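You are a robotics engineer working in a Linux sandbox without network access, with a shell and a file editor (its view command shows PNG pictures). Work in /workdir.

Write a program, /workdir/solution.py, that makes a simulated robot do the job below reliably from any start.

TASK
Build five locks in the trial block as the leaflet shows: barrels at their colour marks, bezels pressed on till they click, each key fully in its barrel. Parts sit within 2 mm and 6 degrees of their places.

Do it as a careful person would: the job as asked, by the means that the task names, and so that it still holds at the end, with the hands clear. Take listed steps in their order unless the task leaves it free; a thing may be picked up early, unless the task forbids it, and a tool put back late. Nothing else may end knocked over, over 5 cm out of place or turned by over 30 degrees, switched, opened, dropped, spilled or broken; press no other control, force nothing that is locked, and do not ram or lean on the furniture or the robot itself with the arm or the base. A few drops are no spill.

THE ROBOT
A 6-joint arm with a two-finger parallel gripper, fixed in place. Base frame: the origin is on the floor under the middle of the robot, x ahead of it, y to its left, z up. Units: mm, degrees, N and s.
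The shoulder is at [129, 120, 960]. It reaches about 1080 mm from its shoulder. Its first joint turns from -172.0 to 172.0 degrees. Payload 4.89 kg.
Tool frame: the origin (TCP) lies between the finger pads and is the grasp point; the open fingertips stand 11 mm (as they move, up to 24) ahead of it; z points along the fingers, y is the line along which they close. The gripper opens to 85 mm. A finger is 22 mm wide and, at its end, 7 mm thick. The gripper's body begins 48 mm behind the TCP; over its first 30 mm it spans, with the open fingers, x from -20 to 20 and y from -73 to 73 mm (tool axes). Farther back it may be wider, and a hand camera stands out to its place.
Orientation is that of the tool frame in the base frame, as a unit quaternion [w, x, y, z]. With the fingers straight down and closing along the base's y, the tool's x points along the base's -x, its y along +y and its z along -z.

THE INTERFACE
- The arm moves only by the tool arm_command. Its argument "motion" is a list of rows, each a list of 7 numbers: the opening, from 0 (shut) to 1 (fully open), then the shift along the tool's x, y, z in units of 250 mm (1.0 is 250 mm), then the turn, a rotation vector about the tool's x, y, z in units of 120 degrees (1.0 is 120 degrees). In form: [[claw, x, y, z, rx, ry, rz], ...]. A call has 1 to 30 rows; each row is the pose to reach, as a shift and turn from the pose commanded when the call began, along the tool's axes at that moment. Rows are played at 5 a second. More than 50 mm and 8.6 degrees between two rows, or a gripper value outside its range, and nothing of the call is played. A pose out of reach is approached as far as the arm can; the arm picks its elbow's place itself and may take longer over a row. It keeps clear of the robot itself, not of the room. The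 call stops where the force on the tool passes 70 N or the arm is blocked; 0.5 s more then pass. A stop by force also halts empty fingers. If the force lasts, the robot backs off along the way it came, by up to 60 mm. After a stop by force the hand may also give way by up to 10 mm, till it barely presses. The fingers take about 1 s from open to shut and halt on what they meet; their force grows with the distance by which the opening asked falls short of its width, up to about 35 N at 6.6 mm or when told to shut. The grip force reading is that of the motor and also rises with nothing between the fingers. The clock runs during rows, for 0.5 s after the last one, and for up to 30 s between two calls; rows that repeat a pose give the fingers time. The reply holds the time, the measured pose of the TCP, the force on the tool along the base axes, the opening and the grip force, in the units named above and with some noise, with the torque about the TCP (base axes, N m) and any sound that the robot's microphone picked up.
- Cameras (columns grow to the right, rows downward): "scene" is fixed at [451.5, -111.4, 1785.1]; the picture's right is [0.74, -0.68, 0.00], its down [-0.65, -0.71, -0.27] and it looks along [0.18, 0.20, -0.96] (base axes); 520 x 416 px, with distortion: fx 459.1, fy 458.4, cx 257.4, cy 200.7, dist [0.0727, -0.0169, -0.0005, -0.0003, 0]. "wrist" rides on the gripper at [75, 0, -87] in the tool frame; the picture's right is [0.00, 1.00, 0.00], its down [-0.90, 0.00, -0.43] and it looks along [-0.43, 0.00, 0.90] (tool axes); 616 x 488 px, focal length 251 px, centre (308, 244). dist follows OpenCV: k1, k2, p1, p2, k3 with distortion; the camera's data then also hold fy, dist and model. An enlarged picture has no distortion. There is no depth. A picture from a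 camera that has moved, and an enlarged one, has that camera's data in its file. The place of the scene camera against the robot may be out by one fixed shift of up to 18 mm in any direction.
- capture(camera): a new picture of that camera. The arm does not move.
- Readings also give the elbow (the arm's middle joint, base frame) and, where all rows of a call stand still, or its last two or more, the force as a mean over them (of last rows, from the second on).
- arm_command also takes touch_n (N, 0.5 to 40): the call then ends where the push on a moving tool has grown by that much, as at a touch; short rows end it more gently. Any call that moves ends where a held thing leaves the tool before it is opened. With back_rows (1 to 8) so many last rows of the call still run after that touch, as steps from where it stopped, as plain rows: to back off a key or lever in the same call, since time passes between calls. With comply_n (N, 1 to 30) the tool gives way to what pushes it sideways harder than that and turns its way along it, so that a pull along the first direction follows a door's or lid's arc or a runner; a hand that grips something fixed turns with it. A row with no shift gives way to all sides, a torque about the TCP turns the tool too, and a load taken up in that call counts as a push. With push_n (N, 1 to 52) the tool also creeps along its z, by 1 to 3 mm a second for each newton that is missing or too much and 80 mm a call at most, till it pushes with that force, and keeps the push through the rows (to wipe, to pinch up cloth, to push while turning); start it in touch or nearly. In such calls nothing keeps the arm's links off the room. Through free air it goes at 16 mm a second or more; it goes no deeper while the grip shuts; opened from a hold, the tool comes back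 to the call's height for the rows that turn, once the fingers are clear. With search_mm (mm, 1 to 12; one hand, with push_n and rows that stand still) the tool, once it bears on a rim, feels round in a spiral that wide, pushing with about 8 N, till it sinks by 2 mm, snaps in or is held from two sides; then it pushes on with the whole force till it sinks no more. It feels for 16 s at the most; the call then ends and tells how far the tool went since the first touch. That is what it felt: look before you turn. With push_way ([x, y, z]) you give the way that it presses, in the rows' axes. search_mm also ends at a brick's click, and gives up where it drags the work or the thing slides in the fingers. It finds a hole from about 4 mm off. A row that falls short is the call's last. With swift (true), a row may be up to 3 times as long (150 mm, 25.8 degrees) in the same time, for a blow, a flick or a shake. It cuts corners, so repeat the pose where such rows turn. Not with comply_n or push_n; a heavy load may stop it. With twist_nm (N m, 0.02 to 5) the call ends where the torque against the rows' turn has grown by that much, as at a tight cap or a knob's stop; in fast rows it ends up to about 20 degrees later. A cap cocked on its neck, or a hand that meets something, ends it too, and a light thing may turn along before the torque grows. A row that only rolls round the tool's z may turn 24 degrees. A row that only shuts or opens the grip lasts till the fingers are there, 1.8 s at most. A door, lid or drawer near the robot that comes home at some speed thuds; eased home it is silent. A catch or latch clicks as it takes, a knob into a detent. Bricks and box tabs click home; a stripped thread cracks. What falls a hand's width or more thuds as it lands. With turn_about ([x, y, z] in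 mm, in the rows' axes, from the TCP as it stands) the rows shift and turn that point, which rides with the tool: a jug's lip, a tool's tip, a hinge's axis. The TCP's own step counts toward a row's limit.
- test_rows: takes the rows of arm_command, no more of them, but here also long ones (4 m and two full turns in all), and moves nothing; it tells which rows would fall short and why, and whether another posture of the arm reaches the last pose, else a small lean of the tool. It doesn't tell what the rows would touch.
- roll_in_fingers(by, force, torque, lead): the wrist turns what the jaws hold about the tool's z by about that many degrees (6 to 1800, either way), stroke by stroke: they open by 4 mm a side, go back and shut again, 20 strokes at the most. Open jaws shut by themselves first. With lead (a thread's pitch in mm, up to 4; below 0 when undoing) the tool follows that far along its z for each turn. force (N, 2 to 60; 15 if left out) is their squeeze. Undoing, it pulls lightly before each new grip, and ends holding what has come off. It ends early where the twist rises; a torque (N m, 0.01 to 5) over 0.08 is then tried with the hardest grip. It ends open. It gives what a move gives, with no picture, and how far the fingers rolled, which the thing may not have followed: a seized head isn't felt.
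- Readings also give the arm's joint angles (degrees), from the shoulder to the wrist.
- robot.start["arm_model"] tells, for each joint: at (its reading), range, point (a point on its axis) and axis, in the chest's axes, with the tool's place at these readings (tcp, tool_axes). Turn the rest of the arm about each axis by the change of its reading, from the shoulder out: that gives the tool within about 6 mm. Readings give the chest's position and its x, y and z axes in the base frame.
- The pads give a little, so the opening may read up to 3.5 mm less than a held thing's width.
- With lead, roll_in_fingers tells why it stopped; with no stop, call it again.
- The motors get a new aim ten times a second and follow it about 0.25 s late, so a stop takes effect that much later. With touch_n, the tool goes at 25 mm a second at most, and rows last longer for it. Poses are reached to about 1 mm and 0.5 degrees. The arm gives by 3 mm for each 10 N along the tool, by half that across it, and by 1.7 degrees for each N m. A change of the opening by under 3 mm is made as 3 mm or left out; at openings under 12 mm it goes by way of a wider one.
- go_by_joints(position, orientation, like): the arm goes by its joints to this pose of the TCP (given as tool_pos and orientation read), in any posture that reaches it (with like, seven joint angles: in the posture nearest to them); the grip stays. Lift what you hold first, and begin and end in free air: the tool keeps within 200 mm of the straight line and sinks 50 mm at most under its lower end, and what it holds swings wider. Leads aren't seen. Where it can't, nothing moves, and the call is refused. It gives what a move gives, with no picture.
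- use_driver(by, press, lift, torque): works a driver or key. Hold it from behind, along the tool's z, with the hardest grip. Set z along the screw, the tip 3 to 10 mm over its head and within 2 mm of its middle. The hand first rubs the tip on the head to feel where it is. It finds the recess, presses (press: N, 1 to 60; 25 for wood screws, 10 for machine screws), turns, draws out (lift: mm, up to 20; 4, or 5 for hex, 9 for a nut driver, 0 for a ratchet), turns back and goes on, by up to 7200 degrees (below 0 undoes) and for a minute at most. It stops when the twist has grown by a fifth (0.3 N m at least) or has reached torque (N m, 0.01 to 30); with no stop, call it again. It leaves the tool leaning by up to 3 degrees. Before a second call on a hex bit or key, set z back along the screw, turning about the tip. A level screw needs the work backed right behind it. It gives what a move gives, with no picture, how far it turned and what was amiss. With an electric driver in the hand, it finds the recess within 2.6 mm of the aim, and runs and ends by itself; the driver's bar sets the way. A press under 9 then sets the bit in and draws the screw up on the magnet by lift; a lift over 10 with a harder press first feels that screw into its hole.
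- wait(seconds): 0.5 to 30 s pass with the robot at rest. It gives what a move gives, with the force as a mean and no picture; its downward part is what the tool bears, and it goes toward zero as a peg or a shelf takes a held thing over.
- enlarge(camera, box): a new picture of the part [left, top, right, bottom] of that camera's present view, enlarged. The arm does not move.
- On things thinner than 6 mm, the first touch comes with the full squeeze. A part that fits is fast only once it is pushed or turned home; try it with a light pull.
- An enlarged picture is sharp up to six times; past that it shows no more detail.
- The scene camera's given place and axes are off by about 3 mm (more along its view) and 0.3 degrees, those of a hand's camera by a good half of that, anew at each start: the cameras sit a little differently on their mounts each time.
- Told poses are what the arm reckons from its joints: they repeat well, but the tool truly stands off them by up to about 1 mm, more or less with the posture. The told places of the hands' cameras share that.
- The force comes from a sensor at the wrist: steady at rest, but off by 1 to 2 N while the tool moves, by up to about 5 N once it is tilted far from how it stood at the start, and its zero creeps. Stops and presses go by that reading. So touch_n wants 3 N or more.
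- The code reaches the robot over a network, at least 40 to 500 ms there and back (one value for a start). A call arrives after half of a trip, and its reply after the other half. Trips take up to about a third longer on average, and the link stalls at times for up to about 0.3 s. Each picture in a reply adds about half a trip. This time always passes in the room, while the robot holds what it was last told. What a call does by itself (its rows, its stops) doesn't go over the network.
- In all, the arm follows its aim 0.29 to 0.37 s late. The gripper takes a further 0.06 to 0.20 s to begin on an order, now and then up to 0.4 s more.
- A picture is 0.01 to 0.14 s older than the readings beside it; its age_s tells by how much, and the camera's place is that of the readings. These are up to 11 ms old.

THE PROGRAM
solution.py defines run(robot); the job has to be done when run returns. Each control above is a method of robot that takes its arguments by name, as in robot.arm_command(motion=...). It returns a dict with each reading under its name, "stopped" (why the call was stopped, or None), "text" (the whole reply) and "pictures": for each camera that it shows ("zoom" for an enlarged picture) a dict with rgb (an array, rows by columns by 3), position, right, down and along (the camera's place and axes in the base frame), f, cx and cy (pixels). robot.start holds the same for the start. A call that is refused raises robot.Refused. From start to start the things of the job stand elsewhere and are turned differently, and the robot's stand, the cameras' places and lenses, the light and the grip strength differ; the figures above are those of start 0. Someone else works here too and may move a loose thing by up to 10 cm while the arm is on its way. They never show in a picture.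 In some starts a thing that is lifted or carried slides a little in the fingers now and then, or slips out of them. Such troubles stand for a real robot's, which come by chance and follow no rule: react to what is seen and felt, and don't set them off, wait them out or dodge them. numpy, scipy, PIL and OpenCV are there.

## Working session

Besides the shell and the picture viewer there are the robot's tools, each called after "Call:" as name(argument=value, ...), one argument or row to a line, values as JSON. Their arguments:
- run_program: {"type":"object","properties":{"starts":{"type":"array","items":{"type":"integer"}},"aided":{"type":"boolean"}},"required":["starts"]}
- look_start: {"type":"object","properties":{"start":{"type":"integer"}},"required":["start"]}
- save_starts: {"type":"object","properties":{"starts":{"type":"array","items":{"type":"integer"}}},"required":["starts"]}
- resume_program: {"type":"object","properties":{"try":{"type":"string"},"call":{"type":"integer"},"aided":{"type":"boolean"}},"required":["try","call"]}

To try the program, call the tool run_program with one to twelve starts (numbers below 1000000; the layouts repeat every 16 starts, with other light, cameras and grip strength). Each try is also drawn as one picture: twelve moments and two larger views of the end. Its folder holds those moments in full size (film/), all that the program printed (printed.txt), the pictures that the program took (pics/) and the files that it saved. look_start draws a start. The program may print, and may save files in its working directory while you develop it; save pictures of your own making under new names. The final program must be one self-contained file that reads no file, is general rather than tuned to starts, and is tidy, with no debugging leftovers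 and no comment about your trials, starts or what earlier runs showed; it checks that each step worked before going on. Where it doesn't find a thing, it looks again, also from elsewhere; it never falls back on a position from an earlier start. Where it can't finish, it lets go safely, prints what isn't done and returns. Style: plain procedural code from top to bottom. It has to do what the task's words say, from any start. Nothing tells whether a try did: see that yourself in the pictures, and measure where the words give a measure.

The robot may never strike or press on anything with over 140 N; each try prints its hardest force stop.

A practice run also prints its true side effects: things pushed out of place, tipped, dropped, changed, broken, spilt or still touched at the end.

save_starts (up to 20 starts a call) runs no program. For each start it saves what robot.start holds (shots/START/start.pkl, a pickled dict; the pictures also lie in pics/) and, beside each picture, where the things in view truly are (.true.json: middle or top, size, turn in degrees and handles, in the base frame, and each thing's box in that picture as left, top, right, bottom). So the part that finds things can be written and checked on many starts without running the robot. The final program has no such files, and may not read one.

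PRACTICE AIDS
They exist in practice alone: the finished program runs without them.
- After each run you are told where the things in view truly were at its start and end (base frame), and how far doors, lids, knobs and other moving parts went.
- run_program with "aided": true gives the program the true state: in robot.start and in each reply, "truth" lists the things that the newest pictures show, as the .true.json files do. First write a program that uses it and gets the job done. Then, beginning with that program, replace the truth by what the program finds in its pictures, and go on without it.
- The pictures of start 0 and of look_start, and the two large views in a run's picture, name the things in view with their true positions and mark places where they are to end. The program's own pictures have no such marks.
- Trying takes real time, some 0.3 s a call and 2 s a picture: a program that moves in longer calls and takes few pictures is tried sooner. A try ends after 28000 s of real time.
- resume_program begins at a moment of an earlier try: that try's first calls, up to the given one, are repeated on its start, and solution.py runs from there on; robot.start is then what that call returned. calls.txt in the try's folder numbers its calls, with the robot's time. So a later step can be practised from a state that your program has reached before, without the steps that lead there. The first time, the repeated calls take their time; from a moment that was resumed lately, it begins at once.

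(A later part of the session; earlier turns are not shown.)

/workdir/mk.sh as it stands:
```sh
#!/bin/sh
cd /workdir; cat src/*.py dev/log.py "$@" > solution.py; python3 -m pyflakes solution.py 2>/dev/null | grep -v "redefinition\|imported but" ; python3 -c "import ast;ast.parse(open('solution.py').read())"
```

```bash
cd /workdir; cat src/c_motion.py src/d_marks.py src/e_search.py
```

```text
# ---------------------------------------------------------------- moving and looking

def note(job, reply):
    w, x, y, z = reply["orientation"]
    job["tool"] = frame(Rotation.from_quat([x, y, z, w]).as_matrix(), reply["tool_pos"])
    job["reply"] = reply
    job["clicks"] += sum("snap" in text or "click" in text
                         for text in reply["text"].splitlines() if text.startswith("heard"))
    return reply


def between(a, b, share):
    return frame(turn(share * turn_of(b @ inverse(a)))[:3, :3] @ a[:3, :3],
                 a[:3, 3] + share * (b[:3, 3] - a[:3, 3]))


def straight(a, b, step=45.0, swing=8.0):
    """Poses for the rows that lead from a to b."""
    count = max(np.linalg.norm(b[:3, 3] - a[:3, 3]) / step,
                np.linalg.norm(turn_of(b @ inverse(a))) / swing, 1)
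    count = int(np.ceil(count))
    return [between(a, b, (k + 1) / count) for k in range(count)]


def rows_for(job, poses):
    steps = [inverse(job["aim"]) @ pose for pose in poses]
    return [[job["grip"] / FULL_OPENING, *map(float, s[:3, 3] / 250), *map(float, turn_of(s) / 120)]
            for s in steps]


def play(job, poses, **options):
    """Runs the tool through these poses and keeps track of the pose that is commanded."""
    for first in range(0, len(poses), 30):
        chunk = poses[first:first + 30]
        reply = note(job, job["robot"].arm_command(motion=rows_for(job, chunk), **options))
        off = np.linalg.norm(job["tool"][:3, 3] - chunk[-1][:3, 3])
        free = np.linalg.norm(reply["ft_force"]) < 6
        share = 1 if reply["stopped"] or "push_n" in options or (free and off > 1.1) else 0.25 * free
        job["aim"] = between(chunk[-1], job["tool"], share)
        if reply["stopped"] and job["held"] and "touch_n" not in options:
            note(job, job["robot"].wait(seconds=0.7))
        if job["held"] and job["reply"]["opening"] < job["held"]["width"] - 5:
            held, job["held"] = job["held"], None
            raise Mishap(f"a {held['form']['name']} slipped out of the fingers", (job["tool"] @ held["pose"])[:3, 3])
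        if reply["stopped"]:
            break
    return reply


def move(job, target, step=45.0, **options):
    return play(job, straight(job["aim"], target, step), **options)


def set_grip(job, opening):
    job["grip"] = float(np.clip(opening, 0, FULL_OPENING))
    return play(job, [job["aim"]] * 2)["opening"]


def posture(job, tool):
    """For a pose of the tool: how far the arm is stretched, its last joint's angle, its wrist's joints."""
    wrist = apply(tool, (0, 0, -WRIST_TO_TCP))
    out = wrist - job["base"]
    bearing = heading(out) - np.degrees(np.arcsin(WRIST_ASIDE / max(np.hypot(*out[:2]), WRIST_ASIDE)))
    across = turn(bearing * Z)[:3, 1]
    link = unit(np.cross(tool[:3, 2], across))
    first = wrist - WRIST_LINK * link - WRIST_ASIDE * across
    roll = np.degrees(np.arctan2(link @ tool[:3, 1], -link @ tool[:3, 0]))
    return np.linalg.norm(first - job["base"]) / ARM_LENGTH, roll, np.array([wrist, wrist - WRIST_LINK * link, first])


def things(job, but=()):
    """All that is known to stand on the table, as (shape, pose)."""
    parts = [(p["form"], p["pose"]) for p in job["parts"] if not any(p is other for other in but)]
    return [job["leaflet"], *job["fixtures"], *((SOCKET, pose) for pose in job["sockets"]), *parts]


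def gap(job, points, obstacles, enough=10.0):
    """The least distance of some points from the table and the obstacles, up to `enough`."""
    least = min(enough, points[:, 2].min() - job["block"][2, 3])
    for form, pose in obstacles:
        near = points[np.abs(points - pose[:3, 3]).max(1) < 60 + enough] if form["name"] else points
        if len(near):
            least = min(least, distance(form, pose, near).min())
    return least


def arm_fits(job, tool, obstacles):
    stretch, roll, joints = posture(job, tool)
    return 0.4 < stretch < 0.98 and abs(roll) < 165 and gap(job, joints, obstacles, 70) > 62


def moving_points(job):
    """Points on the hand and on what it holds, in the tool frame."""
    held = job["held"]
    if held is None:
        return hand_points(job["grip"])
    return np.vstack([hand_points(held["width"]), apply(held["pose"], held["form"]["hull"])])


def raised(job, tool, height):
    """The tool straight above this pose, with nothing of it lower than `height` over the table."""
    return shift(max(job["block"][2, 3] + height - apply(tool, moving_points(job))[:, 2].min(), 0) * Z) @ tool


def swept(job, a, b, step):
    """Poses for the rows from a to b, such that the last joint turns evenly, within its range."""
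    swing = np.cross(a[:3, 2], b[:3, 2])
    swing = unit(swing) * angle(a[:3, 2], b[:3, 2])
    rolls = posture(job, a)[1], posture(job, b)[1]
    for count in itertools.count(1):
        poses = [a]
        for share in np.arange(1, count + 1) / count:
            pose = frame(turn(share * swing)[:3, :3] @ a[:3, :3], between(a, b, share)[:3, 3])
            poses.append(pose @ turn((np.interp(share, (0, 1), rolls) - posture(job, pose)[1]) * Z))
        if all(len(straight(p, q, step)) == 1 for p, q in zip(poses, poses[1:])):
            return poses[1:]


def travel(job, target):
    """Goes up, across what stands in between (round the leaflet, if need be) and down to the target."""
    obstacles, points, ahead = things(job), moving_points(job), job["block"][:3, 0]
    step = 25.0 if job["held"] else 45.0
    for detour, height in itertools.product((False, True), (46, 60, 80, 100, 125, 150)):
        ends = [raised(job, pose, height) for pose in (job["aim"], target)]
        fronts = [shift(-detour * max((p[:3, 3] - job["block"][:3, 3]) @ ahead + 60, 0) * ahead) @ p for p in ends]
        path = (straight(ends[0], fronts[0], step) * detour + swept(job, *fronts, step)
                + straight(fronts[1], ends[1], step) * detour)
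        checks = [between(a, b, share) for a, b in zip(ends[:1] + path, path) for share in (0.5, 1)]
        if all(gap(job, apply(pose, points), obstacles, 15) > 14 for pose in checks):
            break
    up, down = (straight(a, b, step) + [b] if np.linalg.norm(a - b) > 0.1 else [] for a, b in
                ((job["aim"], ends[0]), (ends[1], target)))
    reply = play(job, up + path + path[-1:] * bool(down) + down[:-1])
    if reply["stopped"] or np.linalg.norm(job["tool"][:3, 3] - target[:3, 3]) > 8:
        raise Mishap("the arm did not get where it was sent", job["tool"][:3, 3])


def viewpoint(job, point, away, least_lean=0):
    """A pose of the tool from which the camera sees the point, as steeply as the arm and the room allow."""
    outward = unit((point - job["base"]) * (1, 1, 0))
    upright = hand_down((0, 0, 0)) @ shift(-CAMERA_AT - away * SIGHT)
    for lean, way in itertools.product(range(least_lean, 60, 5), (job["block"][:3, 0], outward)):
        tool = shift(point) @ turn(lean * np.cross(way, Z)) @ upright
        obstacles = things(job)
        if (arm_fits(job, tool, obstacles)
                and gap(job, apply(tool, hand_points(job["grip"])), obstacles, 30) > 25):
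            return tool
    return None


def wrist_view(job, picture):
    """A wrist picture, placed by the tool's reading and the camera's measured mount."""
    view = view_of(picture)
    view["tool"] = frame(view["axes"].T @ CAMERA_AXES, job["tool"][:3, 3])
    view["at"] = apply(view["tool"], job["camera_at"])
    view["hiders"] = [(fingers(job["reply"]["opening"]), view["tool"])]
    return view


def look(job, point, width):
    """An enlarged wrist picture round a point, about `width` mm across."""
    whole = job["robot"].start["pictures"]["wrist"]
    size = np.array(whole["rgb"].shape[1::-1])
    camera = dict(at=apply(job["tool"], job["camera_at"]), axes=CAMERA_AXES @ job["tool"][:3, :3].T,
                  f=whole["f"], centre=size / 2)
    half = size / 2 * np.clip(width / mm_per_pixel(camera, point) / size[0], 1 / 6, 0.9)
    middle = np.clip(project(camera, point), half, size - half)
    reply = job["robot"].enlarge(camera="wrist", box=[float(v) for v in (*middle - half, *middle + half)])
    return wrist_view(job, reply["pictures"]["zoom"])


def views_from(job, point, away, width, leans=(0,)):
    """Pictures of a point, taken with the hand at several leans."""
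    views = []
    for lean in leans:
        tool = viewpoint(job, point, away, least_lean=lean)
        if tool is not None:
            travel(job, tool)
            views.append(look(job, point, width))
    return views


def measure_camera_mount(job):
    """Finds where the wrist camera truly sits, from the fingers in its picture."""
    form = fingers(set_grip(job, 40))
    view = look(job, apply(job["tool"], (11, 0, 0)), 75)
    view["hiders"] = []
    offsets = lattice(span(6, 0.4), span(6, 0.4), span(9, 0.5))
    best = offsets[match([view], form, view["tool"], offsets, grain=0.4).argmax()]
    seen = fit([view], form, shift(best) @ view["tool"], (0.6, 0.4, 0.3, 0.2), SHIFT_ONLY)
    if match([view], form, seen)[0] < 0.4:
        raise Trouble("the fingers are not seen in the wrist camera")
    job["camera_at"] = job["camera_at"] - apply(inverse(view["tool"]), seen[:3, 3])


# ---------------------------------------------------------------- the block

def hue_and_strength(rgb):
    """Hue in degrees, saturation (0 to 1) and value of an image."""
    return np.moveaxis(cv2.cvtColor(rgb.astype(np.float32), cv2.COLOR_RGB2HSV), -1, 0)


def colour_patches(view, colour):
    """Middles and areas of solid patches of this colour that lie on a dark ground."""
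    hue, strength, value = hue_and_strength(view["rgb"])
    coloured = (np.abs(wrapped(hue - HUES[colour])) < 17) & (strength > 0.42)
    patches = []
    for darkest in (60, 140):
        _, labels, stats, middles = cv2.connectedComponentsWithStats(np.uint8(coloured & (value > darkest)))
        for k in np.flatnonzero(stats[1:, 4] > 25) + 1:
            patch = np.uint8(labels == k)
            rim = cv2.dilate(patch, np.ones((7, 7))) > cv2.dilate(patch, np.ones((3, 3)))
            sides = np.array(cv2.minAreaRect(np.argwhere(patch).astype(np.float32))[1]) + 1
            known = any(np.linalg.norm(middles[k] - middle) < 2 for middle, _ in patches)
            if (not known and stats[k, 4] > 0.68 * sides.prod()
                    and np.median(value[rim]) < 0.7 * np.median(value[patch > 0])):
                patches.append((middles[k], stats[k, 4]))
    return sorted(patches, key=lambda p: -p[1])[:9]


def find_marks(view):
    """The block's rough frame (middle socket, on the table, x away from the robot) and its colours."""
    patches = [colour_patches(view, colour) for colour in HUES]
    best = None
    for row in itertools.product(*patches):
        areas = np.array([area for _, area in row])
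        pixels = np.array([middle for middle, _ in row])
        spots = on_level(view, pixels, view["at"][2] - 1)[:, :2]
        way = np.linalg.svd(spots - spots.mean(0))[2][0]
        way *= np.sign(way[1])
        along = (spots - spots.mean(0)) @ way
        slots = np.round((along - along.min()) / max(np.diff(np.sort(along)).min(), 1e-6))
        if areas.max() > 2.5 * areas.min() or slots.max() > 4 or len(set(slots)) < 4:
            continue
        pitch, first = np.polyfit(slots, along, 1)
        stray = spots - spots.mean(0) - np.outer(first + pitch * slots, way)
        if np.abs(stray).max() < 0.12 * pitch and (best is None or pitch > best[0]):
            best = pitch, pixels, slots, np.append(way, 0)
    if best is None:
        return None
    pitch, pixels, slots, way = best
    spots = on_level(view, pixels, view["at"][2] - PITCH / pitch)
    first = (spots - PITCH * np.outer(slots, way)).mean(0)
    free = np.array([k for k in range(int(slots.max()) - 4, 5) if k not in slots])
    shown = sample(view["rgb"], project(view, first + PITCH * np.outer(free, way))[None])[0]
    slots = np.append(slots, free[shown.min(1).argmax()])
    ahead = np.cross(way, Z)
    middle = first + PITCH * (slots.min() + 2) * way + MARK_AHEAD * ahead - PLATE_TOP * Z
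    return frame(np.column_stack([ahead, way, Z]), middle), [COLOURS[k] for k in np.argsort(slots)]


# ---------------------------------------------------------------- the trays and the ground

MAP_X, MAP_Y = np.arange(-420, 300, 2.0), np.arange(-720, 720, 2.0)   # in the block's frame


def top_view(job, views, height, images):
    """The mean of the views' images, place by place, on a level over the table."""
    spots = apply(job["block"], lattice(MAP_X, MAP_Y, [height])).reshape(len(MAP_X), len(MAP_Y), 3)
    total, count = np.zeros(spots.shape[:2]), np.zeros(spots.shape[:2])
    for view, image in zip(views, images):
        pixels = project(view, spots)
        total += in_picture(view, pixels) * sample(np.float32(image), pixels)[..., 0]
        count += in_picture(view, pixels)
    return np.where(count > 0, total / np.maximum(count, 1), np.nan)


def best_patches(job, levels, inner, outer, yaws, count):
    """Poses at which a box on the map stands out most from its rim, as (contrast, pose)."""
    spots, contrasts, best = lattice(span(300, 2), span(300, 2), [0]), [], []
    for yaw in yaws:
        within, near = ((np.abs(spots @ turn(yaw * Z)[:3, :3] - middle) <= half).all(1) for middle, half in (inner, outer))
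        kernel = within / within.sum() - (near & ~within) / (near & ~within).sum()
        contrasts.append(cv2.filter2D(np.float32(np.nan_to_num(levels)), -1, np.float32(kernel).reshape(301, 301),
                                      borderType=cv2.BORDER_CONSTANT))
    contrasts = np.array(contrasts)
    for _ in range(count):
        k, i, j = np.unravel_index(contrasts.argmax(), contrasts.shape)
        best.append((contrasts.max(), job["block"] @ shift((MAP_X[i], MAP_Y[j], 0)) @ turn(yaws[k] * Z)))
        contrasts[:, max(i - 50, 0):i + 50, max(j - 50, 0):j + 50] = 0
    return best


def find_leaflet(job, view):
    """The leaflet's pose, from its light lower edge behind the block."""
    light = top_view(job, [view], 0, [np.log(view["rgb"][..., 0] + 20.0)])
    light[MAP_X < 28] = np.nan
    light = np.clip(light - np.nanmedian(light[MAP_X < 150]), 0, 0.6)
    contrast, pose = best_patches(job, light, box(0, 40, -215, 215, -1, 1), box(-16, 40, -245, 245, -1, 1),
                                  span(45, 3), 1)[0]
    return pose @ shift(-4 * X) @ LEAFLET_LEAN if contrast > 0.08 else None


def find_trays(job, views):
    """The two wooden trays, as (shape, pose)."""
    warmth = top_view(job, views, 8, [np.log((v["rgb"][..., 0] + 5.0) / (v["rgb"][..., 2] + 5.0)) for v in views])
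    warmth = np.clip(warmth - np.nanpercentile(warmth, 20), 0, 0.6)
    trays = []
    for _, rough in best_patches(job, warmth, box(-60, 60, -125, 125, -1, 1), box(-74, 74, -139, 139, -1, 1),
                                 span(90, 3), 2):
        near = views_of(views, rough[:3, 3], margin=-150)
        rough = fit(near, stepped([TRAY_FLOOR]), rough, (6, 5, 4, 3, 2, 1.5), (20, 20, 0.3, 0.01, 0.01, 9))
        options = [(form, rough @ turn(yaw * Z)) for form in (HOLED_TRAY, KEY_TRAY) for yaw in (0, 180)]
        scores = [match(near, form, pose, grain=0.7)[0] * len(form["edges"]) ** 0.5 for form, pose in options]
        form, pose = options[int(np.argmax(scores))]
        if match(near, form, pose, grain=0.7)[0] > 0.3:
            trays.append((form, pose))
    return trays


def ground_map(job):
    """Heights of the fixtures over the table, a little shrunk at their edges."""
    spots = apply(job["block"], lattice(MAP_X, MAP_Y, [0]))
    heights = np.zeros(len(spots))
    for form, pose in job["fixtures"]:
        x, y, _ = apply(inverse(pose), spots).T
        for middle, half in form["boxes"]:
            within = (np.abs(x - middle[0]) < half[0] - 2) & (np.abs(y - middle[1]) < half[1] - 2)
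            heights[within] = np.maximum(heights[within], middle[2] + half[2])
        for hole_x, hole_y, r, _ in form["holes"]:
            heights[np.hypot(x - hole_x, y - hole_y) < r + 2.5] = 8
    return heights.reshape(len(MAP_X), len(MAP_Y))


def map_cell(job, points):
    x, y, _ = np.moveaxis(apply(inverse(job["block"]), points), -1, 0)
    return (np.clip(np.round((x - MAP_X[0]) / 2), 0, len(MAP_X) - 1).astype(int),
            np.clip(np.round((y - MAP_Y[0]) / 2), 0, len(MAP_Y) - 1).astype(int))


def resting(job, form, pose, offsets):
    """The offsets, raised so that the shape rests on the ground, and whether it would stay so."""
    points = apply(pose, form["hull"])
    over = points[:, 2] - job["block"][2, 3] - job["ground"][map_cell(job, points + offsets[:, None])]
    touching = over < over.min(1, keepdims=True) + 2
    lever = (points - middle_of(form, pose)) @ unit(pose[:3, 2] * (1, 1, 0))
    steady = (touching & (lever > -1)).any(1) & (touching & (lever < 1)).any(1)
    return offsets - np.outer(over.min(1), Z), steady


# ---------------------------------------------------------------- the loose parts

def views_of(views, point, margin=0):
    return [view for view in views if in_picture(view, project(view, point), margin)]


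def middle_of(form, pose):
    return apply(pose, (0, 0, -form["length"] / 2))


def colour_of(views, form, pose, others=()):
    """The colour's name, "grey" for bare metal, or None for any other."""
    shown = [np.zeros((0, 3))]
    for view in views:
        points, _ = seen_edges(view, dict(form, edges=form["skin"]), pose, others)
        pixels = project(view, apply(pose, points))
        if in_picture(view, pixels).any():
            shown.append(sample(view["rgb"], pixels[in_picture(view, pixels)][None])[0])
    shown = np.vstack(shown)
    if not len(shown):
        return None
    hue, strength, value = hue_and_strength(np.median(shown, axis=0)[None, None]).ravel()
    if form in (HOUSING, BEZEL):
        return "grey" if strength < 0.55 else None
    if strength < 0.27:
        return "white" if value > 80 and np.percentile(shown.max(1), 20) > 0.6 * value else None
    name = min(HUES, key=lambda colour: abs(wrapped(hue - HUES[colour])))
    return None if name == "yellow" and hue < 39 and strength < 0.6 else name


def attitudes(form, odd):
    """The ways in which a part may be turned: upright, or (odd) leaning, lying and upside down."""
    if form is KEY:
        return [turn(yaw * Z) @ turn(tilt * X) for tilt in (75, 88, 103) for yaw in range(0, 360, 12)]
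    if form is BEZEL:
        tilts, stride = (0, 15, 25, 36, 90, 160, 180) if odd else (0, 24), 18 if odd else 12
    elif odd:
        tilts, stride = (0, 15, 30, 50, 70, 87, 105, 180), 12
    else:
        return [turn(yaw * Z) for yaw in (0, 45, 90, 135)]
    counts = [max(1, int(360 / stride * np.sin(np.radians(tilt)))) for tilt in tilts]
    return [turn(360 * k / count * Z) @ turn(tilt * Y) for tilt, count in zip(tilts, counts) for k in range(count)]


def unexplained_map(job, views, known):
    """Where on the table the pictures show crooked edges that belong to nothing known."""
    images = []
    for view in views:
        scale = np.linalg.norm(view["at"] - on_level(view, np.array(view["rgb"].shape[1::-1]) / 2,
                                                     job["block"][2, 3])) / view["f"]
        field = cv2.resize(edge_field(view, max(1, int(round(0.5 / scale))), 0), view["rgb"].shape[1::-1])
        covered = np.zeros(field.shape[:2], np.uint8)
        for form, pose in known:
            pixels = np.int32(project(view, apply(pose, form["edges"][:, :3])))
            if "holes" in form:
                feet = np.int32(project(view, apply(pose, form["edges"][:, :3] - 7 * Z)))
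                cv2.polylines(covered, np.stack([pixels, feet], 1), False, 1, int(4.5 / scale))
            else:
                cv2.fillConvexPoly(covered, cv2.convexHull(pixels), 1)
                cv2.polylines(covered, [cv2.convexHull(pixels)], True, 1, int(5 / scale))
        field[(covered > 0) | (np.linalg.norm(field, axis=2) < 0.45)] = 0
        amount = cv2.GaussianBlur(np.linalg.norm(field, axis=2), (0, 0), 6 / scale)
        images.append(amount - np.linalg.norm(cv2.GaussianBlur(field, (0, 0), 6 / scale), axis=2))
    return np.nan_to_num(top_view(job, views, 12, images))


def best_spin(views, form, pose, spins=np.arange(0, 180, 7.5), **options):
    """The pose turned about the part's own axis so that its grooves or slot match best."""
    if form not in (HOUSING, BARREL):
        return pose
    rows = form["edges"]
    marks = dict(form, edges=rows[(rows[:, 6:9] == rows[:, 9:12]).all(1)])
    options.setdefault("grain", 0.4)
    poses = [pose @ turn(spin * Z) for spin in spins]
    return max(poses, key=lambda p: match(views, marks, p, **options)[0])


def refined(job, views, form, pose, leeway, but=()):
    """A part that is roughly at this pose, fitted to the views: its form, pose, colour and score."""
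    others = [thing for thing in things(job, but)[1:] if distance(*thing, middle_of(form, pose)) < 45]
    fine = min(mm_per_pixel(view, pose[:3, 3]) for view in views) < 0.3
    start = pose
    pose = best_spin(views, form, fit(views, form, pose, (2, 1.5, 1.2), leeway, others), others=others)
    pose = fit(views, form, pose, (1.2, 0.9, 0.7, 0.5, 0.35)[:5 if fine else 3], leeway, others,
               frame(pose[:3, :3], start[:3, 3]))
    score = match(views, form, pose, grain=0.3 if fine else 0.5, least=min(len(views) - 0.2, 1.3), others=others)[0]
    colour = colour_of(views, form, pose, others)
    return dict(form=form, pose=pose, colour=colour, score=score * (1 if colour else 0.5), place=None)


def explain(job, views, point, forms, odd):
    """The part that fits best round a point on the table."""
    views = sorted(views_of(views, point, -20), key=lambda view: np.abs(
        project(view, point) - np.array(view["rgb"].shape[1::-1]) / 2).max())[:3]
    parts = []
    for form in forms if views else ():
        offsets, guesses = lattice(*[span(24 if form is KEY else 13.5, 1.5)] * 2, [0]), []
        for attitude in attitudes(form, odd):
            pose = shift(point) @ attitude @ shift(form["length"] / 2 * Z)
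            rests, steady = resting(job, form, pose, offsets)
            scores = match(views, form, pose, rests, grain=0.6, blur=0.8, most=130, least=1.3) * (0.7 + 0.3 * steady)
            guesses.append((scores.max(), shift(rests[scores.argmax()]) @ pose))
        for _, pose in sorted(guesses, key=lambda guess: -guess[0])[:5 if odd else 2 if form is BEZEL else 1]:
            leeway = (3, 3, 1, 0.5, 0.5, 30) if pose[2, 2] > 0.999 else (3, 3, 1, 5, 5, 30)
            parts.append(refined(job, views, form, pose, leeway))
            parts[-1]["score"] *= 0.75 + 0.25 * resting(job, form, parts[-1]["pose"], np.zeros((1, 3)))[1][0]
    parts = [part for part in parts if not any(overlap(part, other) for other in job["parts"])]
    return max(parts, key=lambda part: part["score"], default=None)


def overlap(a, b):
    depth = distance(a["form"], a["pose"], apply(b["pose"], b["form"]["edges"][::4, :3])).min()
    return depth < -2.5 or np.linalg.norm(middle_of(a["form"], a["pose"]) - middle_of(b["form"], b["pose"])) < 11


def lacking(job):
    """The forms of which not all five are known."""
    colours = [[part["colour"] for part in job["parts"] if part["form"] is form] for form in PARTS]
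    return [form for form, known in zip(PARTS, colours) if max(known.count("grey"), len(set(known))) < 5]


def forget(job, part):
    job["parts"] = [p for p in job["parts"] if p is not part]


def search(job, views):
    """Adds the parts that the views show to the known ones: first the upright, then any others."""
    for tray, pose in job["fixtures"]:
        for y in span(100, 50) if tray is KEY_TRAY else ():
            slot = pose @ shift((KEY_ROW[0], y, KEY_ROW[1])) @ turn(90 * Z)
            near = views_of(views, middle_of(KEY, slot))
            key = refined(job, near, KEY, slot, (1, 1, 0.5, 2, 2, 2)) if near else None
            if key and key["colour"] and key["score"] > 0.22 and not any(overlap(key, p) for p in job["parts"]):
                job["parts"].append(key)
    for odd, least in ((False, 0.2), (True, 0.2), (False, 0.08), (True, 0.08)):
        busy = unexplained_map(job, views, things(job)) if lacking(job) else np.zeros((1, 1))
        while busy.max() > least and lacking(job):
            i, j = np.unravel_index(busy.argmax(), busy.shape)
            point = apply(job["block"], (MAP_X[i], MAP_Y[j], 12))
            part = explain(job, views, point, lacking(job) if odd else PARTS[:3], odd)
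            ghost = any(np.linalg.norm((point - spot)[:2]) < 20 for spot in job["ghosts"])
            if part and part["colour"] and part["score"] > (0.5 if ghost else 0.3 if odd else 0.45):
                job["parts"].append(part)
                i, j = map_cell(job, apply(part["pose"], part["form"]["edges"][::5, :3]))
                busy[max(i.min() - 4, 0):i.max() + 5, max(j.min() - 4, 0):j.max() + 5] = 0
            i, j = map_cell(job, point)
            busy[max(i - 8, 0):i + 9, max(j - 8, 0):j + 9] = 0
```

```bash
cd /workdir; cat src/f_setup.py src/g_handle.py
```

```text
# ---------------------------------------------------------------- getting to know the table

def begin(robot):
    """The state of the job: the robot, and what is known of the table."""
    start = robot.start
    job = dict(robot=robot, grip=FULL_OPENING, camera_at=CAMERA_AT, fixtures=[], sockets=[], parts=[], held=None,
               ghosts=[], clicks=0, base=np.add(start["chest position"], start["arm_model"]["point"][0]))
    note(job, start)
    job["aim"] = job["tool"]
    return job


def whole_view(job):
    return wrist_view(job, job["robot"].capture(camera="wrist")["pictures"]["wrist"])


def find_block(job):
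    """Finds the block roughly, and the leaflet behind it."""
    found = find_marks(view_of(job["robot"].start["pictures"]["scene"]))
    for side in (0, -250, 250):
        if found is None:
            move(job, hand_down(job["base"] + (520, side, 150)))
            scene = job["robot"].capture(camera="scene")["pictures"]["scene"]
            found = find_marks(whole_view(job)) or find_marks(view_of(scene))
    if found is None:
        raise Trouble("the block is not seen")
    job["block"] = found[0]
    job["leaflet"] = LEAFLET, job["block"] @ shift(40 * X) @ LEAFLET_LEAN
    for away, lean in ((380, 10), (340, 20), (420, 15)):
        travel(job, viewpoint(job, job["block"][:3, 3], away, least_lean=lean))
        view = whole_view(job)
        found = find_marks(view)
        if found is not None:
            break
    else:
        raise Trouble("the colour marks are not seen from close by")
    job["block"], job["colours"] = found
    leaflet = find_leaflet(job, view)
    job["leaflet"] = LEAFLET, job["block"] @ shift(40 * X) @ LEAFLET_LEAN if leaflet is None else leaflet


def measure_block(job):
    """Fits the sockets at both ends of the block."""
    job["grip"], ends = FULL_OPENING, []
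    for y in (-2 * PITCH, 2 * PITCH):
        pose = job["block"] @ shift((0, y, SOCKET_TOP))
        views = views_from(job, pose[:3, 3], 175, 75)
        offsets = lattice(span(14, 0.7), span(14, 0.7), span(10, 5))
        pose = shift(offsets[match(views, SOCKET, pose, offsets, grain=0.5, most=200).argmax()]) @ pose
        pose = fit(views, SOCKET, pose, (1, 0.6, 0.4, 0.3, 0.2, 0.2), SHIFT_ONLY)
        if match(views, SOCKET, pose)[0] < 0.35:
            raise Trouble("the sockets are not where the marks show them")
        ends.append(pose[:3, 3])
    job["block"] = shift(np.mean(ends, axis=0) - SOCKET_TOP * Z) @ turn((heading(ends[1] - ends[0]) - 90) * Z)
    job["sockets"] = [job["block"] @ shift((0, y, SOCKET_TOP)) for y in span(2 * PITCH, PITCH)]
    job["fixtures"] = [(PLATE, job["block"])]


def survey_views(job, rows, columns):
    """Pictures of the table, on a grid of places in the block's frame."""
    job["grip"], views = FULL_OPENING, []
    for k, x in enumerate(rows):
        for y in columns[::(-1) ** k]:
            point = apply(job["block"], (x, y, 0))
            if distance(*job["leaflet"], point + 30 * Z) > 0:
                views += views_from(job, point, 275, 320)
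    return views


def update_parts(job, views):
    """Drops the loose parts that the views no longer show, and adds those that are new in them."""
    for part in [part for part in job["parts"] if part["place"] is None]:
        near = views_of(views, middle_of(part["form"], part["pose"]), margin=25)
        if near:
            seen = refined(job, near, part["form"], part["pose"], (1.5, 1.5, 0.5, 1, 1, 5), [part])
            if seen["score"] < (0.22 if part["form"] is KEY else 0.35) or seen["colour"] != part["colour"]:
                forget(job, part)
    search(job, views)


def survey(job):
    """Looks over the whole table and lists the trays and the loose parts anew."""
    views = survey_views(job, (-195, -50, 95), span(450, 150))
    job["fixtures"] = [(PLATE, job["block"]), *find_trays(job, views)]
    job["ground"] = ground_map(job)
    update_parts(job, views)


def look_around(job, point):
    """Looks anew at the table round a point."""
    x, y, _ = apply(inverse(job["block"]), point)
    update_parts(job, survey_views(job, np.clip(x, -140, 40) + np.array([-70, 70]), y + span(100, 100)))


# ---------------------------------------------------------------- planning a grasp

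def seat(job, form, place, yaw=90):
    """The pose of a part that is home."""
    return job["sockets"][place] @ shift(form["seat"] * Z) @ turn(yaw * Z)


def most_early(form):
    """How far short of home a part may be let go, still guided by what it goes into."""
    return max(form["travel"] - 7, 0)


def is_upright(pose):
    return pose[2, 2] > 0.995


def awkwardness(tools):
    """Grows with the tool's lean and with its turn away from the robot."""
    lean = np.degrees(np.arccos(np.clip(-tools[..., 2, 2], -1, 1))) / 20
    return lean + lean ** 2 + (np.degrees(np.arctan2(tools[..., 0, 1], tools[..., 1, 1])) / 90) ** 2


def near_things(job, point, but=()):
    return [thing for thing in things(job, but) if distance(*thing, point) < 65]


def fingers_fit(job, tool, width, spare, obstacles):
    """Whether the fingers are clear of the obstacles, both shut on a part and open by `spare` more."""
    points = np.vstack([hand_points(width), hand_points(width + spare)])
    return gap(job, apply(tool, points[points[:, 2] >= -35]), obstacles, 1) > 0.9


def body_fits(job, tool, obstacles):
    """Whether the gripper's body and the arm can come down to this pose."""
    points = hand_points(40)
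    return (arm_fits(job, tool, obstacles) and arm_fits(job, shift(70 * Z) @ tool, [])
            and gap(job, apply(tool, points[points[:, 2] < -35]), obstacles, 8) > 6)


def release_height(job, tool, width, most, obstacles):
    """How far short of its goal a part must be let go for the fingers to stay clear, or None."""
    return next((short for short in (0, 1.5, 3, 4.5, 6, 9, 12, 15, 18)
                 if short <= most and fingers_fit(job, shift(short * Z) @ tool, width, 7, obstacles)), None)


def grasps(part):
    """The ways to come at a part from above, the handiest first, as (cost, grip, the hand at its hold)."""
    form, pose, options = part["form"], part["pose"], []
    if form is KEY or abs(pose[2, 2]) > 0.995:
        spins = [(0, spin) for spin in form["flats"]]
        spins += [(4, spin + 22.5) for spin in form["flats"] if form is HOUSING]
    else:
        spins = [(0, heading(pose[2, :3]) + spin + back) for spin in span(24, 12) for back in (0, 180)]
    for rank, how in enumerate(form["grips"]):
        for (cost, spin), tilt in itertools.product(spins, how["tilts"]):
            hand = turn(spin * Z) @ shift(-how["hold"] * Z) @ turn((180 + tilt) * Y)
            tool = pose @ hand
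            if tool[2, 2] < -0.55 and abs(tool[2, 1]) < 0.45:
                options.append((cost + awkwardness(tool) + 10 * abs(tool[2, 1]) + 3 * rank, how, hand))
    return sorted(options, key=lambda option: option[0])


def plan(job, part, goals, any_spin, early=0.0):
    """The best way to take a part to one of the goals, or None.

    With any_spin the part's turn about its own axis is free. It may be let go `early` mm short.
    """
    everything, goals, best = things(job, [part]), np.array(goals), dict(cost=np.inf)
    here, there = (near_things(job, pose[:3, 3], [part]) for pose in (part["pose"], goals[0]))
    for cost, how, hand in grasps(part):
        width, ends = how["width"], goals @ turn((90 - heading(hand[:3, 1])) * any_spin * Z)
        costs = cost + 1.3 * awkwardness(ends @ hand)
        reach = hand @ shift(-fingertip(width) * Z)
        if costs.min() > best["cost"] or not body_fits(job, part["pose"] @ reach, everything):
            continue
        k = next((k for k in np.argsort(costs) if costs[k] < best["cost"] and (ends[k] @ hand)[2, 2] < -0.3
                  and body_fits(job, shift(early / 2 * Z) @ ends[k] @ reach, everything)), None)
        for (rank, sink), side in itertools.product(enumerate(how["sinks"]), () if k is None else how["sides"]):
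            total, grasp = costs[k] + 1.5 * rank + abs(side) / 4, reach @ shift((side, 0, sink))
            tool = part["pose"] @ grasp
            if total > best["cost"] or not fingers_fit(job, tool, width, 5, here):
                continue
            short = release_height(job, ends[k] @ grasp, width, early, there)
            spare = next(spare for spare in (15, 11, 8, 5) if fingers_fit(job, tool, width, spare, here))
            total += (15 - spare) / 3 + (np.inf if short is None else short / 6)
            if total < best["cost"]:
                best = dict(cost=total, grasp=grasp, width=width, spare=max(spare - 3, 5), goal=ends[k])
    return best if "grasp" in best else None


def free_spots(job):
    """Places on the table with the most room round them."""
    spots = apply(job["block"], lattice(np.arange(-200, 60, 20), span(400, 20), [0]))
    clear = np.min([distance(form, pose, spots + 4 * Z) for form, pose in things(job)], axis=0)
    merit = np.minimum(clear, 80) - 0.1 * np.abs(np.linalg.norm((spots - job["base"])[:, :2], axis=1) - 680)
    for _ in range(3):
        best = spots[merit.argmax()]
        merit[np.linalg.norm(spots - best, axis=1) < 100] = -np.inf
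        yield best


def laid(form, spot, tilt):
    """Poses in which a part rests on a spot of the table, tilted from upright by so much."""
    pose = turn(tilt * (X if form is KEY else Y)) @ shift(form["length"] / 2 * Z)
    pose = shift(-apply(pose, form["hull"])[:, 2].min() * Z) @ pose
    return [shift(spot) @ turn(yaw * Z) @ pose for yaw in range(0, 360, 30)]


# ---------------------------------------------------------------- taking and putting

def descend(job, target, force=4):
    """Goes down slowly to the target; tells whether a touch ended it early."""
    return bool(move(job, target, 2.5, touch_n=force)["stopped"])


def push(job, force, rows=5, **options):
    """Presses straight down with this force."""
    play(job, [job["aim"]] * rows, push_n=force, push_way=[float(v) for v in -job["aim"][2, :3]], **options)


def close_on(job, tool, width):
    """Goes down round a part and shuts the fingers on it."""
    spare, above = job["grip"] - width, job["aim"]
    if move(job, shift(16 * Z) @ tool, touch_n=6)["stopped"] or descend(job, tool):
        if job["tool"][2, 3] > tool[2, 3] + 3:
            move(job, above)
            raise Mishap("the fingers met something on their way down", tool[:3, 3])
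        move(job, shift(1.1 * Z) @ job["tool"])
    opening = set_grip(job, 0)
    if not -4.5 < opening - width < 2:
        set_grip(job, max(opening, width) + spare)
        move(job, above)
        raise Mishap("the fingers did not close on the part", tool[:3, 3])


def pick(job, part, way, views):
    """Grips a part, after a last look at it."""
    form, middle = part["form"], middle_of(part["form"], part["pose"])
    job["grip"] = way["width"] + way["spare"]
    travel(job, shift(45 * Z) @ part["pose"] @ way["grasp"])
    view = look(job, middle, 75)
    seen = refined(job, views + [view], form, part["pose"], (1, 1, 0.15, 0.3, 0.3, 5), [part])
    if match([view], form, seen["pose"], others=things(job, [part])[1:])[0] < 0.2:
        forget(job, part)
        raise Mishap(f"a {form['name']} is no longer where it was", middle)
    hold = apply(way["grasp"], (0, 0, fingertip(way["width"])))
    tool = shift(apply(seen["pose"], hold) - apply(part["pose"], hold)) @ part["pose"] @ way["grasp"]
    close_on(job, tool, way["width"])
    landed = apply(inverse(job["tool"]), tool[:3, 3]) * (1, 0, 1)
    job["held"] = dict(part, pose=shift(landed) @ inverse(way["grasp"]), width=way["width"], origin=seen["pose"])
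    forget(job, part)


def measure_hold(job, view):
    """Finds how the held part sits in the fingers; tells whether it has slid there."""
    held, axes = job["held"], view["tool"][:3, :3]
    form, expected = held["form"], view["tool"] @ held["pose"]

    def fitted(pose, *leeway):
        both = np.kron(np.eye(2), axes)
        own_axis = np.r_[0, 0, 0, pose[:3, 2]] * (form is not KEY) * 10
        stiffness = both @ np.diag(1 / np.square(leeway)) @ both.T + np.outer(own_axis, own_axis)
        pose = fit([view], form, pose, (1.5, 1, 0.7, 0.5, 0.35, 0.25), stiffness)
        return match([view], form, pose)[0], pose

    pads, slides, guesses = shift((fingertip(held["width"]) - 4) * Z), lattice(span(8, 0.5), [0], span(8, 0.5)), []
    for tilt in span(24, 6):
        pose = view["tool"] @ pads @ turn(tilt * Y) @ inverse(pads) @ held["pose"]
        scores = match([view], form, pose, slides @ axes.T, grain=0.4, most=250)
        scores -= 0.012 * np.linalg.norm(slides, axis=1) + 0.004 * abs(tilt)
        guesses.append((scores.max(), shift(axes @ slides[scores.argmax()]) @ pose))
    score, pose = fitted(expected, 0.3, 0.4, 0.6, 0.7, 1.2, 1.5)
    slid_score, slid_pose = fitted(max(guesses, key=lambda guess: guess[0])[1], 1.5, 0.4, 1.5, 1, 6, 2)
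    slid = slid_score > max(score + 0.08, 0.3)
    if slid or score > 0.2:
        held["pose"] = inverse(view["tool"]) @ (slid_pose if slid else pose)
    return slid


def aim(job, goal, under=None):
    """Brings the held part over its goal and gives the tool's pose there, corrected by a picture."""
    held = job["held"]
    form = held["form"]
    hover = shift((form["travel"] + 20) * Z) @ goal
    for _ in range(3):
        travel(job, hover @ inverse(held["pose"]))
        view = look(job, middle_of(form, hover) - 8 * Z, 95)
        if not measure_hold(job, view):
            break
    if under is not None:
        others = [(form, view["tool"] @ held["pose"]), *(t for t in things(job)[1:] if t[1] is not under[1])]
        seen = fit([view], *under, (1.2, 0.8, 0.5, 0.35, 0.25), (0.3, 0.3, 0.1, 0.01, 0.01, 3), others)
        if match([view], under[0], seen, others=others)[0] > 0.3:
            goal = shift((seen[:3, 3] - under[1][:3, 3]) * (1, 1, 0)) @ goal
    return goal @ inverse(held["pose"])


def insert(job, goal, under):
    """Lowers the held part into its place; where it meets the rim, it lifts and tries a little aside."""
    form = job["held"]["form"]
    rim = 2.6 if form is BEZEL else form["travel"]
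    for asides in ([(0, 0), (-1, 0), (1, 0)], [(0, 0), (0, 1), (0, -1), (-2, 0), (2, 0)],
                   [(0, 0), (-1, 1), (1, -1), (1, 1), (-1, -1)]):
        tool = aim(job, goal, under)
        short = release_height(job, tool, job["held"]["width"], most_early(form), near_things(job, goal[:3, 3]))
        if short is None or not body_fits(job, shift(short * Z) @ tool, things(job)):
            break
        for aside in asides:
            there = shift(np.array(aside) @ [np.cross(Z, tool[:3, 1]), tool[:3, 1]]) @ tool
            move(job, shift((form["travel"] + 3.5) * Z) @ there)
            descend(job, shift((short or -0.8) * Z) @ there)
            if short + 1.5 < job["tool"][2, 3] - tool[2, 3] < rim - 1.8 or (form is KEY and not job["reply"]["stopped"]):
                push(job, 15 if form is KEY else 7, rows=10)
                push(job, 1, rows=3)
            if job["tool"][2, 3] - tool[2, 3] < max(rim - 7, short + 1.6):
                return
            move(job, shift((form["travel"] + 3.5) * Z) @ there)
    raise Mishap(f"a {form['name']} does not go in", goal[:3, 3])


def let_go(job):
    width, job["held"] = job["held"]["width"], None
    set_grip(job, width + 7)
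    move(job, shift(40 * Z) @ job["aim"], 20)


def set_down(job, goal):
    """Puts the held part down gently."""
    form, colour = job["held"]["form"], job["held"]["colour"]
    tool = aim(job, goal)
    move(job, shift((form["travel"] + 4) * Z) @ tool)
    descend(job, shift(-1.5 * Z) @ tool)
    let_go(job)
    job["parts"].append(dict(form=form, pose=goal, colour=colour, score=0.4, place=None))


def press(job, part):
    """Presses a part home with the shut fingers; tells whether it clicked."""
    top, clicks = part["pose"][:3, 3], job["clicks"]
    outward = unit((top - job["base"]) * (1, 1, 0))
    tools = [shift(top) @ turn(lean * np.cross(outward, Z)) @ hand_down(fingertip(0) * Z) for lean in range(0, 30, 3)]
    tool = next((tool for tool in tools if arm_fits(job, tool, things(job))), tools[0])
    job["grip"] = 0.0
    travel(job, shift(22 * Z) @ tool)
    set_grip(job, 0)
    descend(job, shift(-2 * Z) @ tool)
    for force in (28, 42):
        if job["clicks"] == clicks:
            push(job, force, rows=7)
    push(job, 1, rows=3)
    move(job, shift(30 * Z) @ tool, 15)
    job["grip"] = 50.0
    return job["clicks"] > clicks


def straighten(job, part, place):
    """Turns a housing or barrel in its place, without lifting it, till it lies along the block."""
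    form, how = part["form"], part["form"]["grips"][0]
    error = wrapped(heading(part["pose"][:3, 0]) - heading(job["block"][:3, 1]), 180)
    back = shift(part["pose"][:3, 3]) @ turn(-error * Z) @ shift(-part["pose"][:3, 3])
    depth = shift((how["hold"] + how["sinks"][0] - fingertip(how["width"])) * -Z)
    tools = [part["pose"] @ turn(spin * Z) @ depth @ turn(180 * Y) for spin in form["flats"]]
    tool = min(tools, key=lambda tool: awkwardness(tool) + awkwardness(back @ tool))
    job["grip"] = how["width"] + 4.5
    travel(job, shift(25 * Z) @ tool)
    close_on(job, tool, how["width"])
    play(job, straight(job["aim"], back @ job["aim"]) + [back @ job["aim"]])
    set_grip(job, how["width"] + 6)
    move(job, shift(30 * Z) @ job["aim"], 20)
```

```bash
cd /workdir; cat src/h_job.py dev/log.py; ./mk.sh
```

```text
# ---------------------------------------------------------------- the job

def colour_for(job, form, place):
    return job["colours"][place] if form in (BARREL, KEY) else "grey"


def home(job, form, place):
    """The part of this form that is home in a place, or None."""
    return next((part for part in job["parts"] if part["form"] is form and part["place"] == place), None)


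def off_axis(job, part, place):
    return np.linalg.norm((middle_of(part["form"], part["pose"]) - job["sockets"][place][:3, 3])[:2])


def inspect(job, part):
    """Looks at a loose part from close by and corrects what is known of it; gives the views."""
    form, point = part["form"], middle_of(part["form"], part["pose"])
    upright = is_upright(part["pose"])
    job["grip"] = max(job["grip"], 50.0)
    views = views_from(job, point, 200, 120, (0,) if upright else (25, 0))
    forget(job, part)
    if not views:
        raise Mishap(f"a {form['name']} lies where the camera cannot get to")
    seen = refined(job, views, form, part["pose"], (2, 2, 0.15, 0.3, 0.3, 10) if upright else (2, 2, 1, 5, 5, 10))
    doubtful = seen["score"] < (0.4 if form is KEY else 0.55) or seen["colour"] != part["colour"]
    if doubtful or not upright:
        views = views_from(job, point, 200, 120, (25,) if upright else ()) + views
        found = [refined(job, views, form, seen["pose"], (2, 2, 1, 3, 3, 10)),
                 explain(job, views, point, PARTS if doubtful else [form], odd=True)]
        seen = max(filter(None, found), key=lambda guess: guess["score"])
    if seen["score"] < 0.33 or not seen["colour"]:
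        job["ghosts"].append(point)
        raise Mishap(f"no {form['name']} is found where one was seen", point)
    colour = part["colour"]
    part.update(seen)
    job["parts"].append(part)
    if (part["form"]["name"], part["colour"]) != (form["name"], colour):
        raise Mishap(f"what seemed a {colour} {form['name']} is a {part['colour']} {part['form']['name']}")
    return views


def see_seat(job, form, place):
    """The part of this form that sits in a place, by pictures, or None."""
    goal = seat(job, form, place)
    job["grip"] = max(job["grip"], 50.0)
    views = views_from(job, goal[:3, 3], 175, 80, (28, 0))
    heights = np.outer(np.arange(-1.2, form["travel"], 0.4), Z)
    pose = shift(heights[match(views, form, goal, heights, grain=0.4, others=things(job)[1:]).argmax()]) @ goal
    part = refined(job, views, form, pose, (0.6, 0.6, 2, 0.7, 0.7, 10)) if views else None
    return part if part and part["score"] > 0.35 else None


def finish(job, form, place, clicks):
    """Checks a part that was put into a place, and presses it home or turns it straight if it needs that."""
    goal = seat(job, form, place)
    for attempt in range(5):
        part = see_seat(job, form, place)
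        if part is None:
            raise Mishap(f"no {form['name']} is seen in its place", goal[:3, 3])
        error = inverse(goal) @ part["pose"]
        centred = np.hypot(*error[:2, 3]) < 1.8 and is_upright(error)
        high, spun = error[2, 3] > 1.6, abs(wrapped(heading(error[:3, 0]), 180)) > 2.5 + 0.5 * attempt
        if not centred or part["colour"] != colour_for(job, form, place):
            break
        if form in (BEZEL, KEY) and (high or (job["clicks"] == clicks and attempt < 2)):
            press(job, part)
        elif high:
            break
        else:
            part["pose"] = goal @ shift(error[:3, 3] * (1, 1, 0)) @ turn(heading(error[:3, 0]) * Z)
            if form is BEZEL or not spun:
                part["place"] = place
                break
            straighten(job, part, place)
    job["parts"].append(part)


def lay_aside(job, part, views):
    """Sets a part down on a free spot: upright if the hand can turn it so, else lying."""
    form = part["form"]
    for tilts in ((88, -88),) if form is KEY else ((0,), (87, -87)):
        for spot in free_spots(job):
            way = plan(job, part, [goal for tilt in tilts for goal in laid(form, spot, tilt)], form is not KEY)
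            if way:
                pick(job, part, way, views)
                set_down(job, way["goal"])
                return True
    return False


def make_room(job, part, views):
    """Lays a part that cannot go straight to its place aside, or else its nearest neighbour."""
    if not lay_aside(job, part, views):
        others = [other for other in job["parts"] if other is not part and other["place"] is None
                  and other["form"] is not KEY and np.linalg.norm((other["pose"] - part["pose"])[:3, 3]) < 55]
        other = min(others, key=lambda p: np.linalg.norm((p["pose"] - part["pose"])[:3, 3]), default=None)
        if other is None or not lay_aside(job, other, inspect(job, other)):
            raise Mishap(f"a {part['form']['name']} cannot be gripped", part["pose"][:3, 3])


def choose(job, form, place):
    """The loose part that is best taken for a place, or None."""
    def effort(part):
        near = off_axis(job, part, place)
        return (near > 20) * 10 + near / 300 + 3 * (part["pose"][2, 2] < 0.98) - 2 * part["score"] + 4 * part.get("tries", 0)
    return min((part for part in job["parts"] if part["form"] is form and part["place"] is None
                and part["colour"] == colour_for(job, form, place)), key=effort, default=None)


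def install(job, form, place):
    """One attempt to bring a part home."""
    part = choose(job, form, place)
    if part is None:
        return survey(job)
    for other in job["parts"]:
        if other["place"] is None and other is not part and off_axis(job, other, place) < 24:
            return make_room(job, other, inspect(job, other))
    part["tries"] = part.get("tries", 0) + 1
    views = inspect(job, part)
    aligned = form is KEY or (form is not BEZEL and is_upright(part["pose"]))
    goals = [shift(form["proud"] * Z) @ seat(job, form, place, yaw) for yaw in ((90, -90) if aligned else range(0, 360, 15))]
    way = plan(job, part, goals, not aligned, most_early(form))
    if way is None:
        return make_room(job, part, views)
    under, clicks = home(job, BARREL if form is KEY else HOUSING, place), job["clicks"]
    pick(job, part, way, views)
    insert(job, way["goal"], (under["form"], under["pose"]) if under else (SOCKET, job["sockets"][place]))
    let_go(job)
    finish(job, form, place, clicks)


def recover(job, form, place, points):
    """Empties the hand after a mishap and looks again where it happened."""
    if job["held"]:
        set_down(job, job["held"]["origin"])
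    for point in points:
        near = np.linalg.norm((point - job["sockets"][place][:3, 3])[:2]) < 40
        if near and form in lacking(job) and see_seat(job, form, place):
            finish(job, form, place, job["clicks"])
        else:
            look_around(job, point)


def build(job):
    """Works through the steps in their order, with several attempts at each."""
    attempts = {(k, place): 0 for k in range(len(PARTS)) for place in range(5)}
    while True:
        steps = [(k, count // 3, place) for (k, place), count in attempts.items() if count < 9
                 and not home(job, PARTS[k], place) and (k == 0 or home(job, PARTS[k - 1], place))]
        if not steps:
            return
        k, _, place = min(steps)
        attempts[k, place] += 1
        try:
            install(job, PARTS[k], place)
        except Mishap as mishap:
            print("Trying again:", mishap.args[0])
            try:
                recover(job, PARTS[k], place, mishap.args[1:])
            except Mishap as further:
                print("Trying again:", further.args[0])


def run(robot):
    job = begin(robot)
    try:
        find_block(job)
        measure_camera_mount(job)
        measure_block(job)
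        survey(job)
        build(job)
    except (Trouble, Mishap, robot.Refused) as trouble:
        print("Stopped:", trouble.args[0])
    missing = [f"{form['name']} {place + 1}" for form in PARTS for place in range(5) if not home(job, form, place)]
    print("Not done: " + ", ".join(missing) if missing else "All five locks are built.")
    job["grip"] = FULL_OPENING
    move(job, shift(80 * Z) @ job["aim"])


import pickle,time,sys,traceback
T0=time.time(); LIMIT=1500; LOG=[]; JOB={}; SURVEYS=[]
np.set_printoptions(precision=1,suppress=True,linewidth=170)
def T(): return '%4.0f'%JOB['job']['reply']['time_s']
def caller(n=2): return sys._getframe(n).f_code.co_name
def log(tag,form,pose,views,before,score,*a):
    d=inverse(before)@pose
    print(f"{T()} #{len(LOG):<3} {tag} {form['name']}",pose[:3,3].round(1),'d',(pose-before)[:3,3],'turn',turn_of(d).round(1),'tilt %.1f yaw %.1f score %.2f'%(angle(pose[:3,2],Z),wrapped(heading(pose[:3,0]),180),score),*a)
    LOG.append((tag,form['name'],pose,[dict(v,fields={},rgb=cv2.imencode('.jpg',v['rgb'],[1,96])[1]) for v in views],before,score))
def wrap(name):
    def deco(g):
        f=globals()[name]; globals()[name]=lambda *a,**k:g(f,*a,**k)
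    return deco
@wrap('begin')
def _(f,robot): JOB['job']=f(robot); return JOB['job']
@wrap('refined')
def _(f,job,views,form,pose,*a,**k):
    r=f(job,views,form,pose,*a,**k); c=caller(3)
    if c in('inspect','pick','see_seat','final_check'): log(c,form,r['pose'],views,pose,r['score'],r['colour'],*(['h %.1f'%(r['pose'][2,3]-job['sockets'][0][2,3]-form['seat'])] if c!='inspect' and c!='pick' else []))
    return r
@wrap('explain')
def _(f,job,views,point,forms,odd,*a,**k):
    r=f(job,views,point,forms,odd,*a,**k); c=caller(3)
    if r and c!='search': log('explain',r['form'],r['pose'],views,r['pose'],r['score'],r['colour'])
    elif odd: print('      peak',point.round(),r and (r['form']['name'],r['colour'],round(float(r['score']),2),round(angle(r['pose'][:3,2],Z))))
    return r
@wrap('measure_hold')
def _(f,job,view,*a):
    b=job['held']['pose']; r=f(job,view,*a); log('held',job['held']['form'],view['tool']@job['held']['pose'],[view],view['tool']@b,match([view],job['held']['form'],view['tool']@job['held']['pose'])[0],'open',job['reply']['opening'],'SLID' if r else ''); return r
@wrap('aim')
def _(f,job,goal,*a):
    r=f(job,goal,*a); JOB['ref']=r; print('      target',((r@job['held']['pose'])-goal)[:3,3]); return r
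@wrap('plan')
def _(f,job,part,*a,**k):
    t=time.time(); r=f(job,part,*a,**k)
    if r:
        p,g=part['pose']@r['grasp'],r['goal']@r['grasp']
        print('      plan %.1fs cost %.1f spare %d w %.0f pick tilt %.0f yaw %.0f put tilt %.0f yaw %.0f'%(time.time()-t,r['cost'],r['spare'],r['width'],angle(p[:3,2],-Z),wrapped(heading(p[:3,1])-90),angle(g[:3,2],-Z),wrapped(heading(g[:3,1])-90)),inverse(r['grasp'])[:3,3])
    else: print('      plan %.1fs NONE'%(time.time()-t))
    return r
@wrap('descend')
def _(f,job,target,*a):
    r=f(job,target,*a); c=caller(3); ref=JOB['ref'] if c in('insert','set_down') else target
    if r or c!='close_on': print('      down',c,(job['tool']-ref)[:3,3],job['reply']['ft_force'],'TOUCH' if r else '')
    if c=='press': JOB['ref']=shift(2*Z)@target
    return r
@wrap('push')
def _(f,job,force,*a,**k):
    n=job['clicks']; f(job,force,*a,**k); r=job['reply']
    if force>1.5 or job['clicks']>n: print('      push',force,'SEARCH' if 'search_mm' in k else '',(job['tool']-JOB['ref'])[:3,3],r['ft_force'],'click' if job['clicks']>n else '',(r['stopped'] or '')[:70])
@wrap('note')
def _(f,job,reply):
    if time.time()-T0>LIMIT: raise SystemError('watchdog')
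    r=f(job,reply); s=reply.get('stopped'); h=[l for l in reply['text'].splitlines() if l.startswith('heard') and 'snap' not in l]
    if (s and 'as was asked' not in s and 'sank' not in s) or h: print(T(),'  STOP',s,h,reply['tool_pos'],reply['opening'],reply['ft_force'])
    return r
@wrap('update_parts')
def _(f,job,views):
    t=time.time(); old=list(job['parts']); state=pickle.dumps({k:v for k,v in job.items() if k not in('robot','reply')}); f(job,views)
    SURVEYS.append((state,[dict(v,fields={},rgb=cv2.imencode('.jpg',v['rgb'],[1,97])[1]) for v in views]))
    d=lambda p:f"{p['form']['name'][:3]}{(p['colour'] or '-')[0]}{p['score']:.2f}"+(f"/{angle(p['pose'][:3,2],Z):.0f}" if p['pose'][2,2]<.99 else '')+(str(middle_of(p['form'],p['pose']).round()) if old else '')
    print(T(),'SURVEY %d views %.0fs'%(len(views),time.time()-t),'gone',*[d(p) for p in old if not any(p is q for q in job['parts'])],'new',*[d(p) for p in job['parts'] if not any(p is q for q in old)],'lacking',[x['name'] for x in lacking(job)])
@wrap('install')
def _(f,job,form,place): print(T(),'==',form['name'],place); return f(job,form,place)
@wrap('straighten')
def _(f,job,part,place): print('      STRAIGHTEN'); return f(job,part,place)
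@wrap('run')
def _(f,robot):
    try: f(robot)
    finally:
        pickle.dump(LOG,open('log.pkl','wb')); pickle.dump(SURVEYS,open('surveys.pkl','wb'))
        job=JOB['job']; print('block',job['block'][:3,3],round(heading(job['block'][:3,0]),1)); print('real %.0f s'%(time.time()-T0)); print(' '*1500)
```

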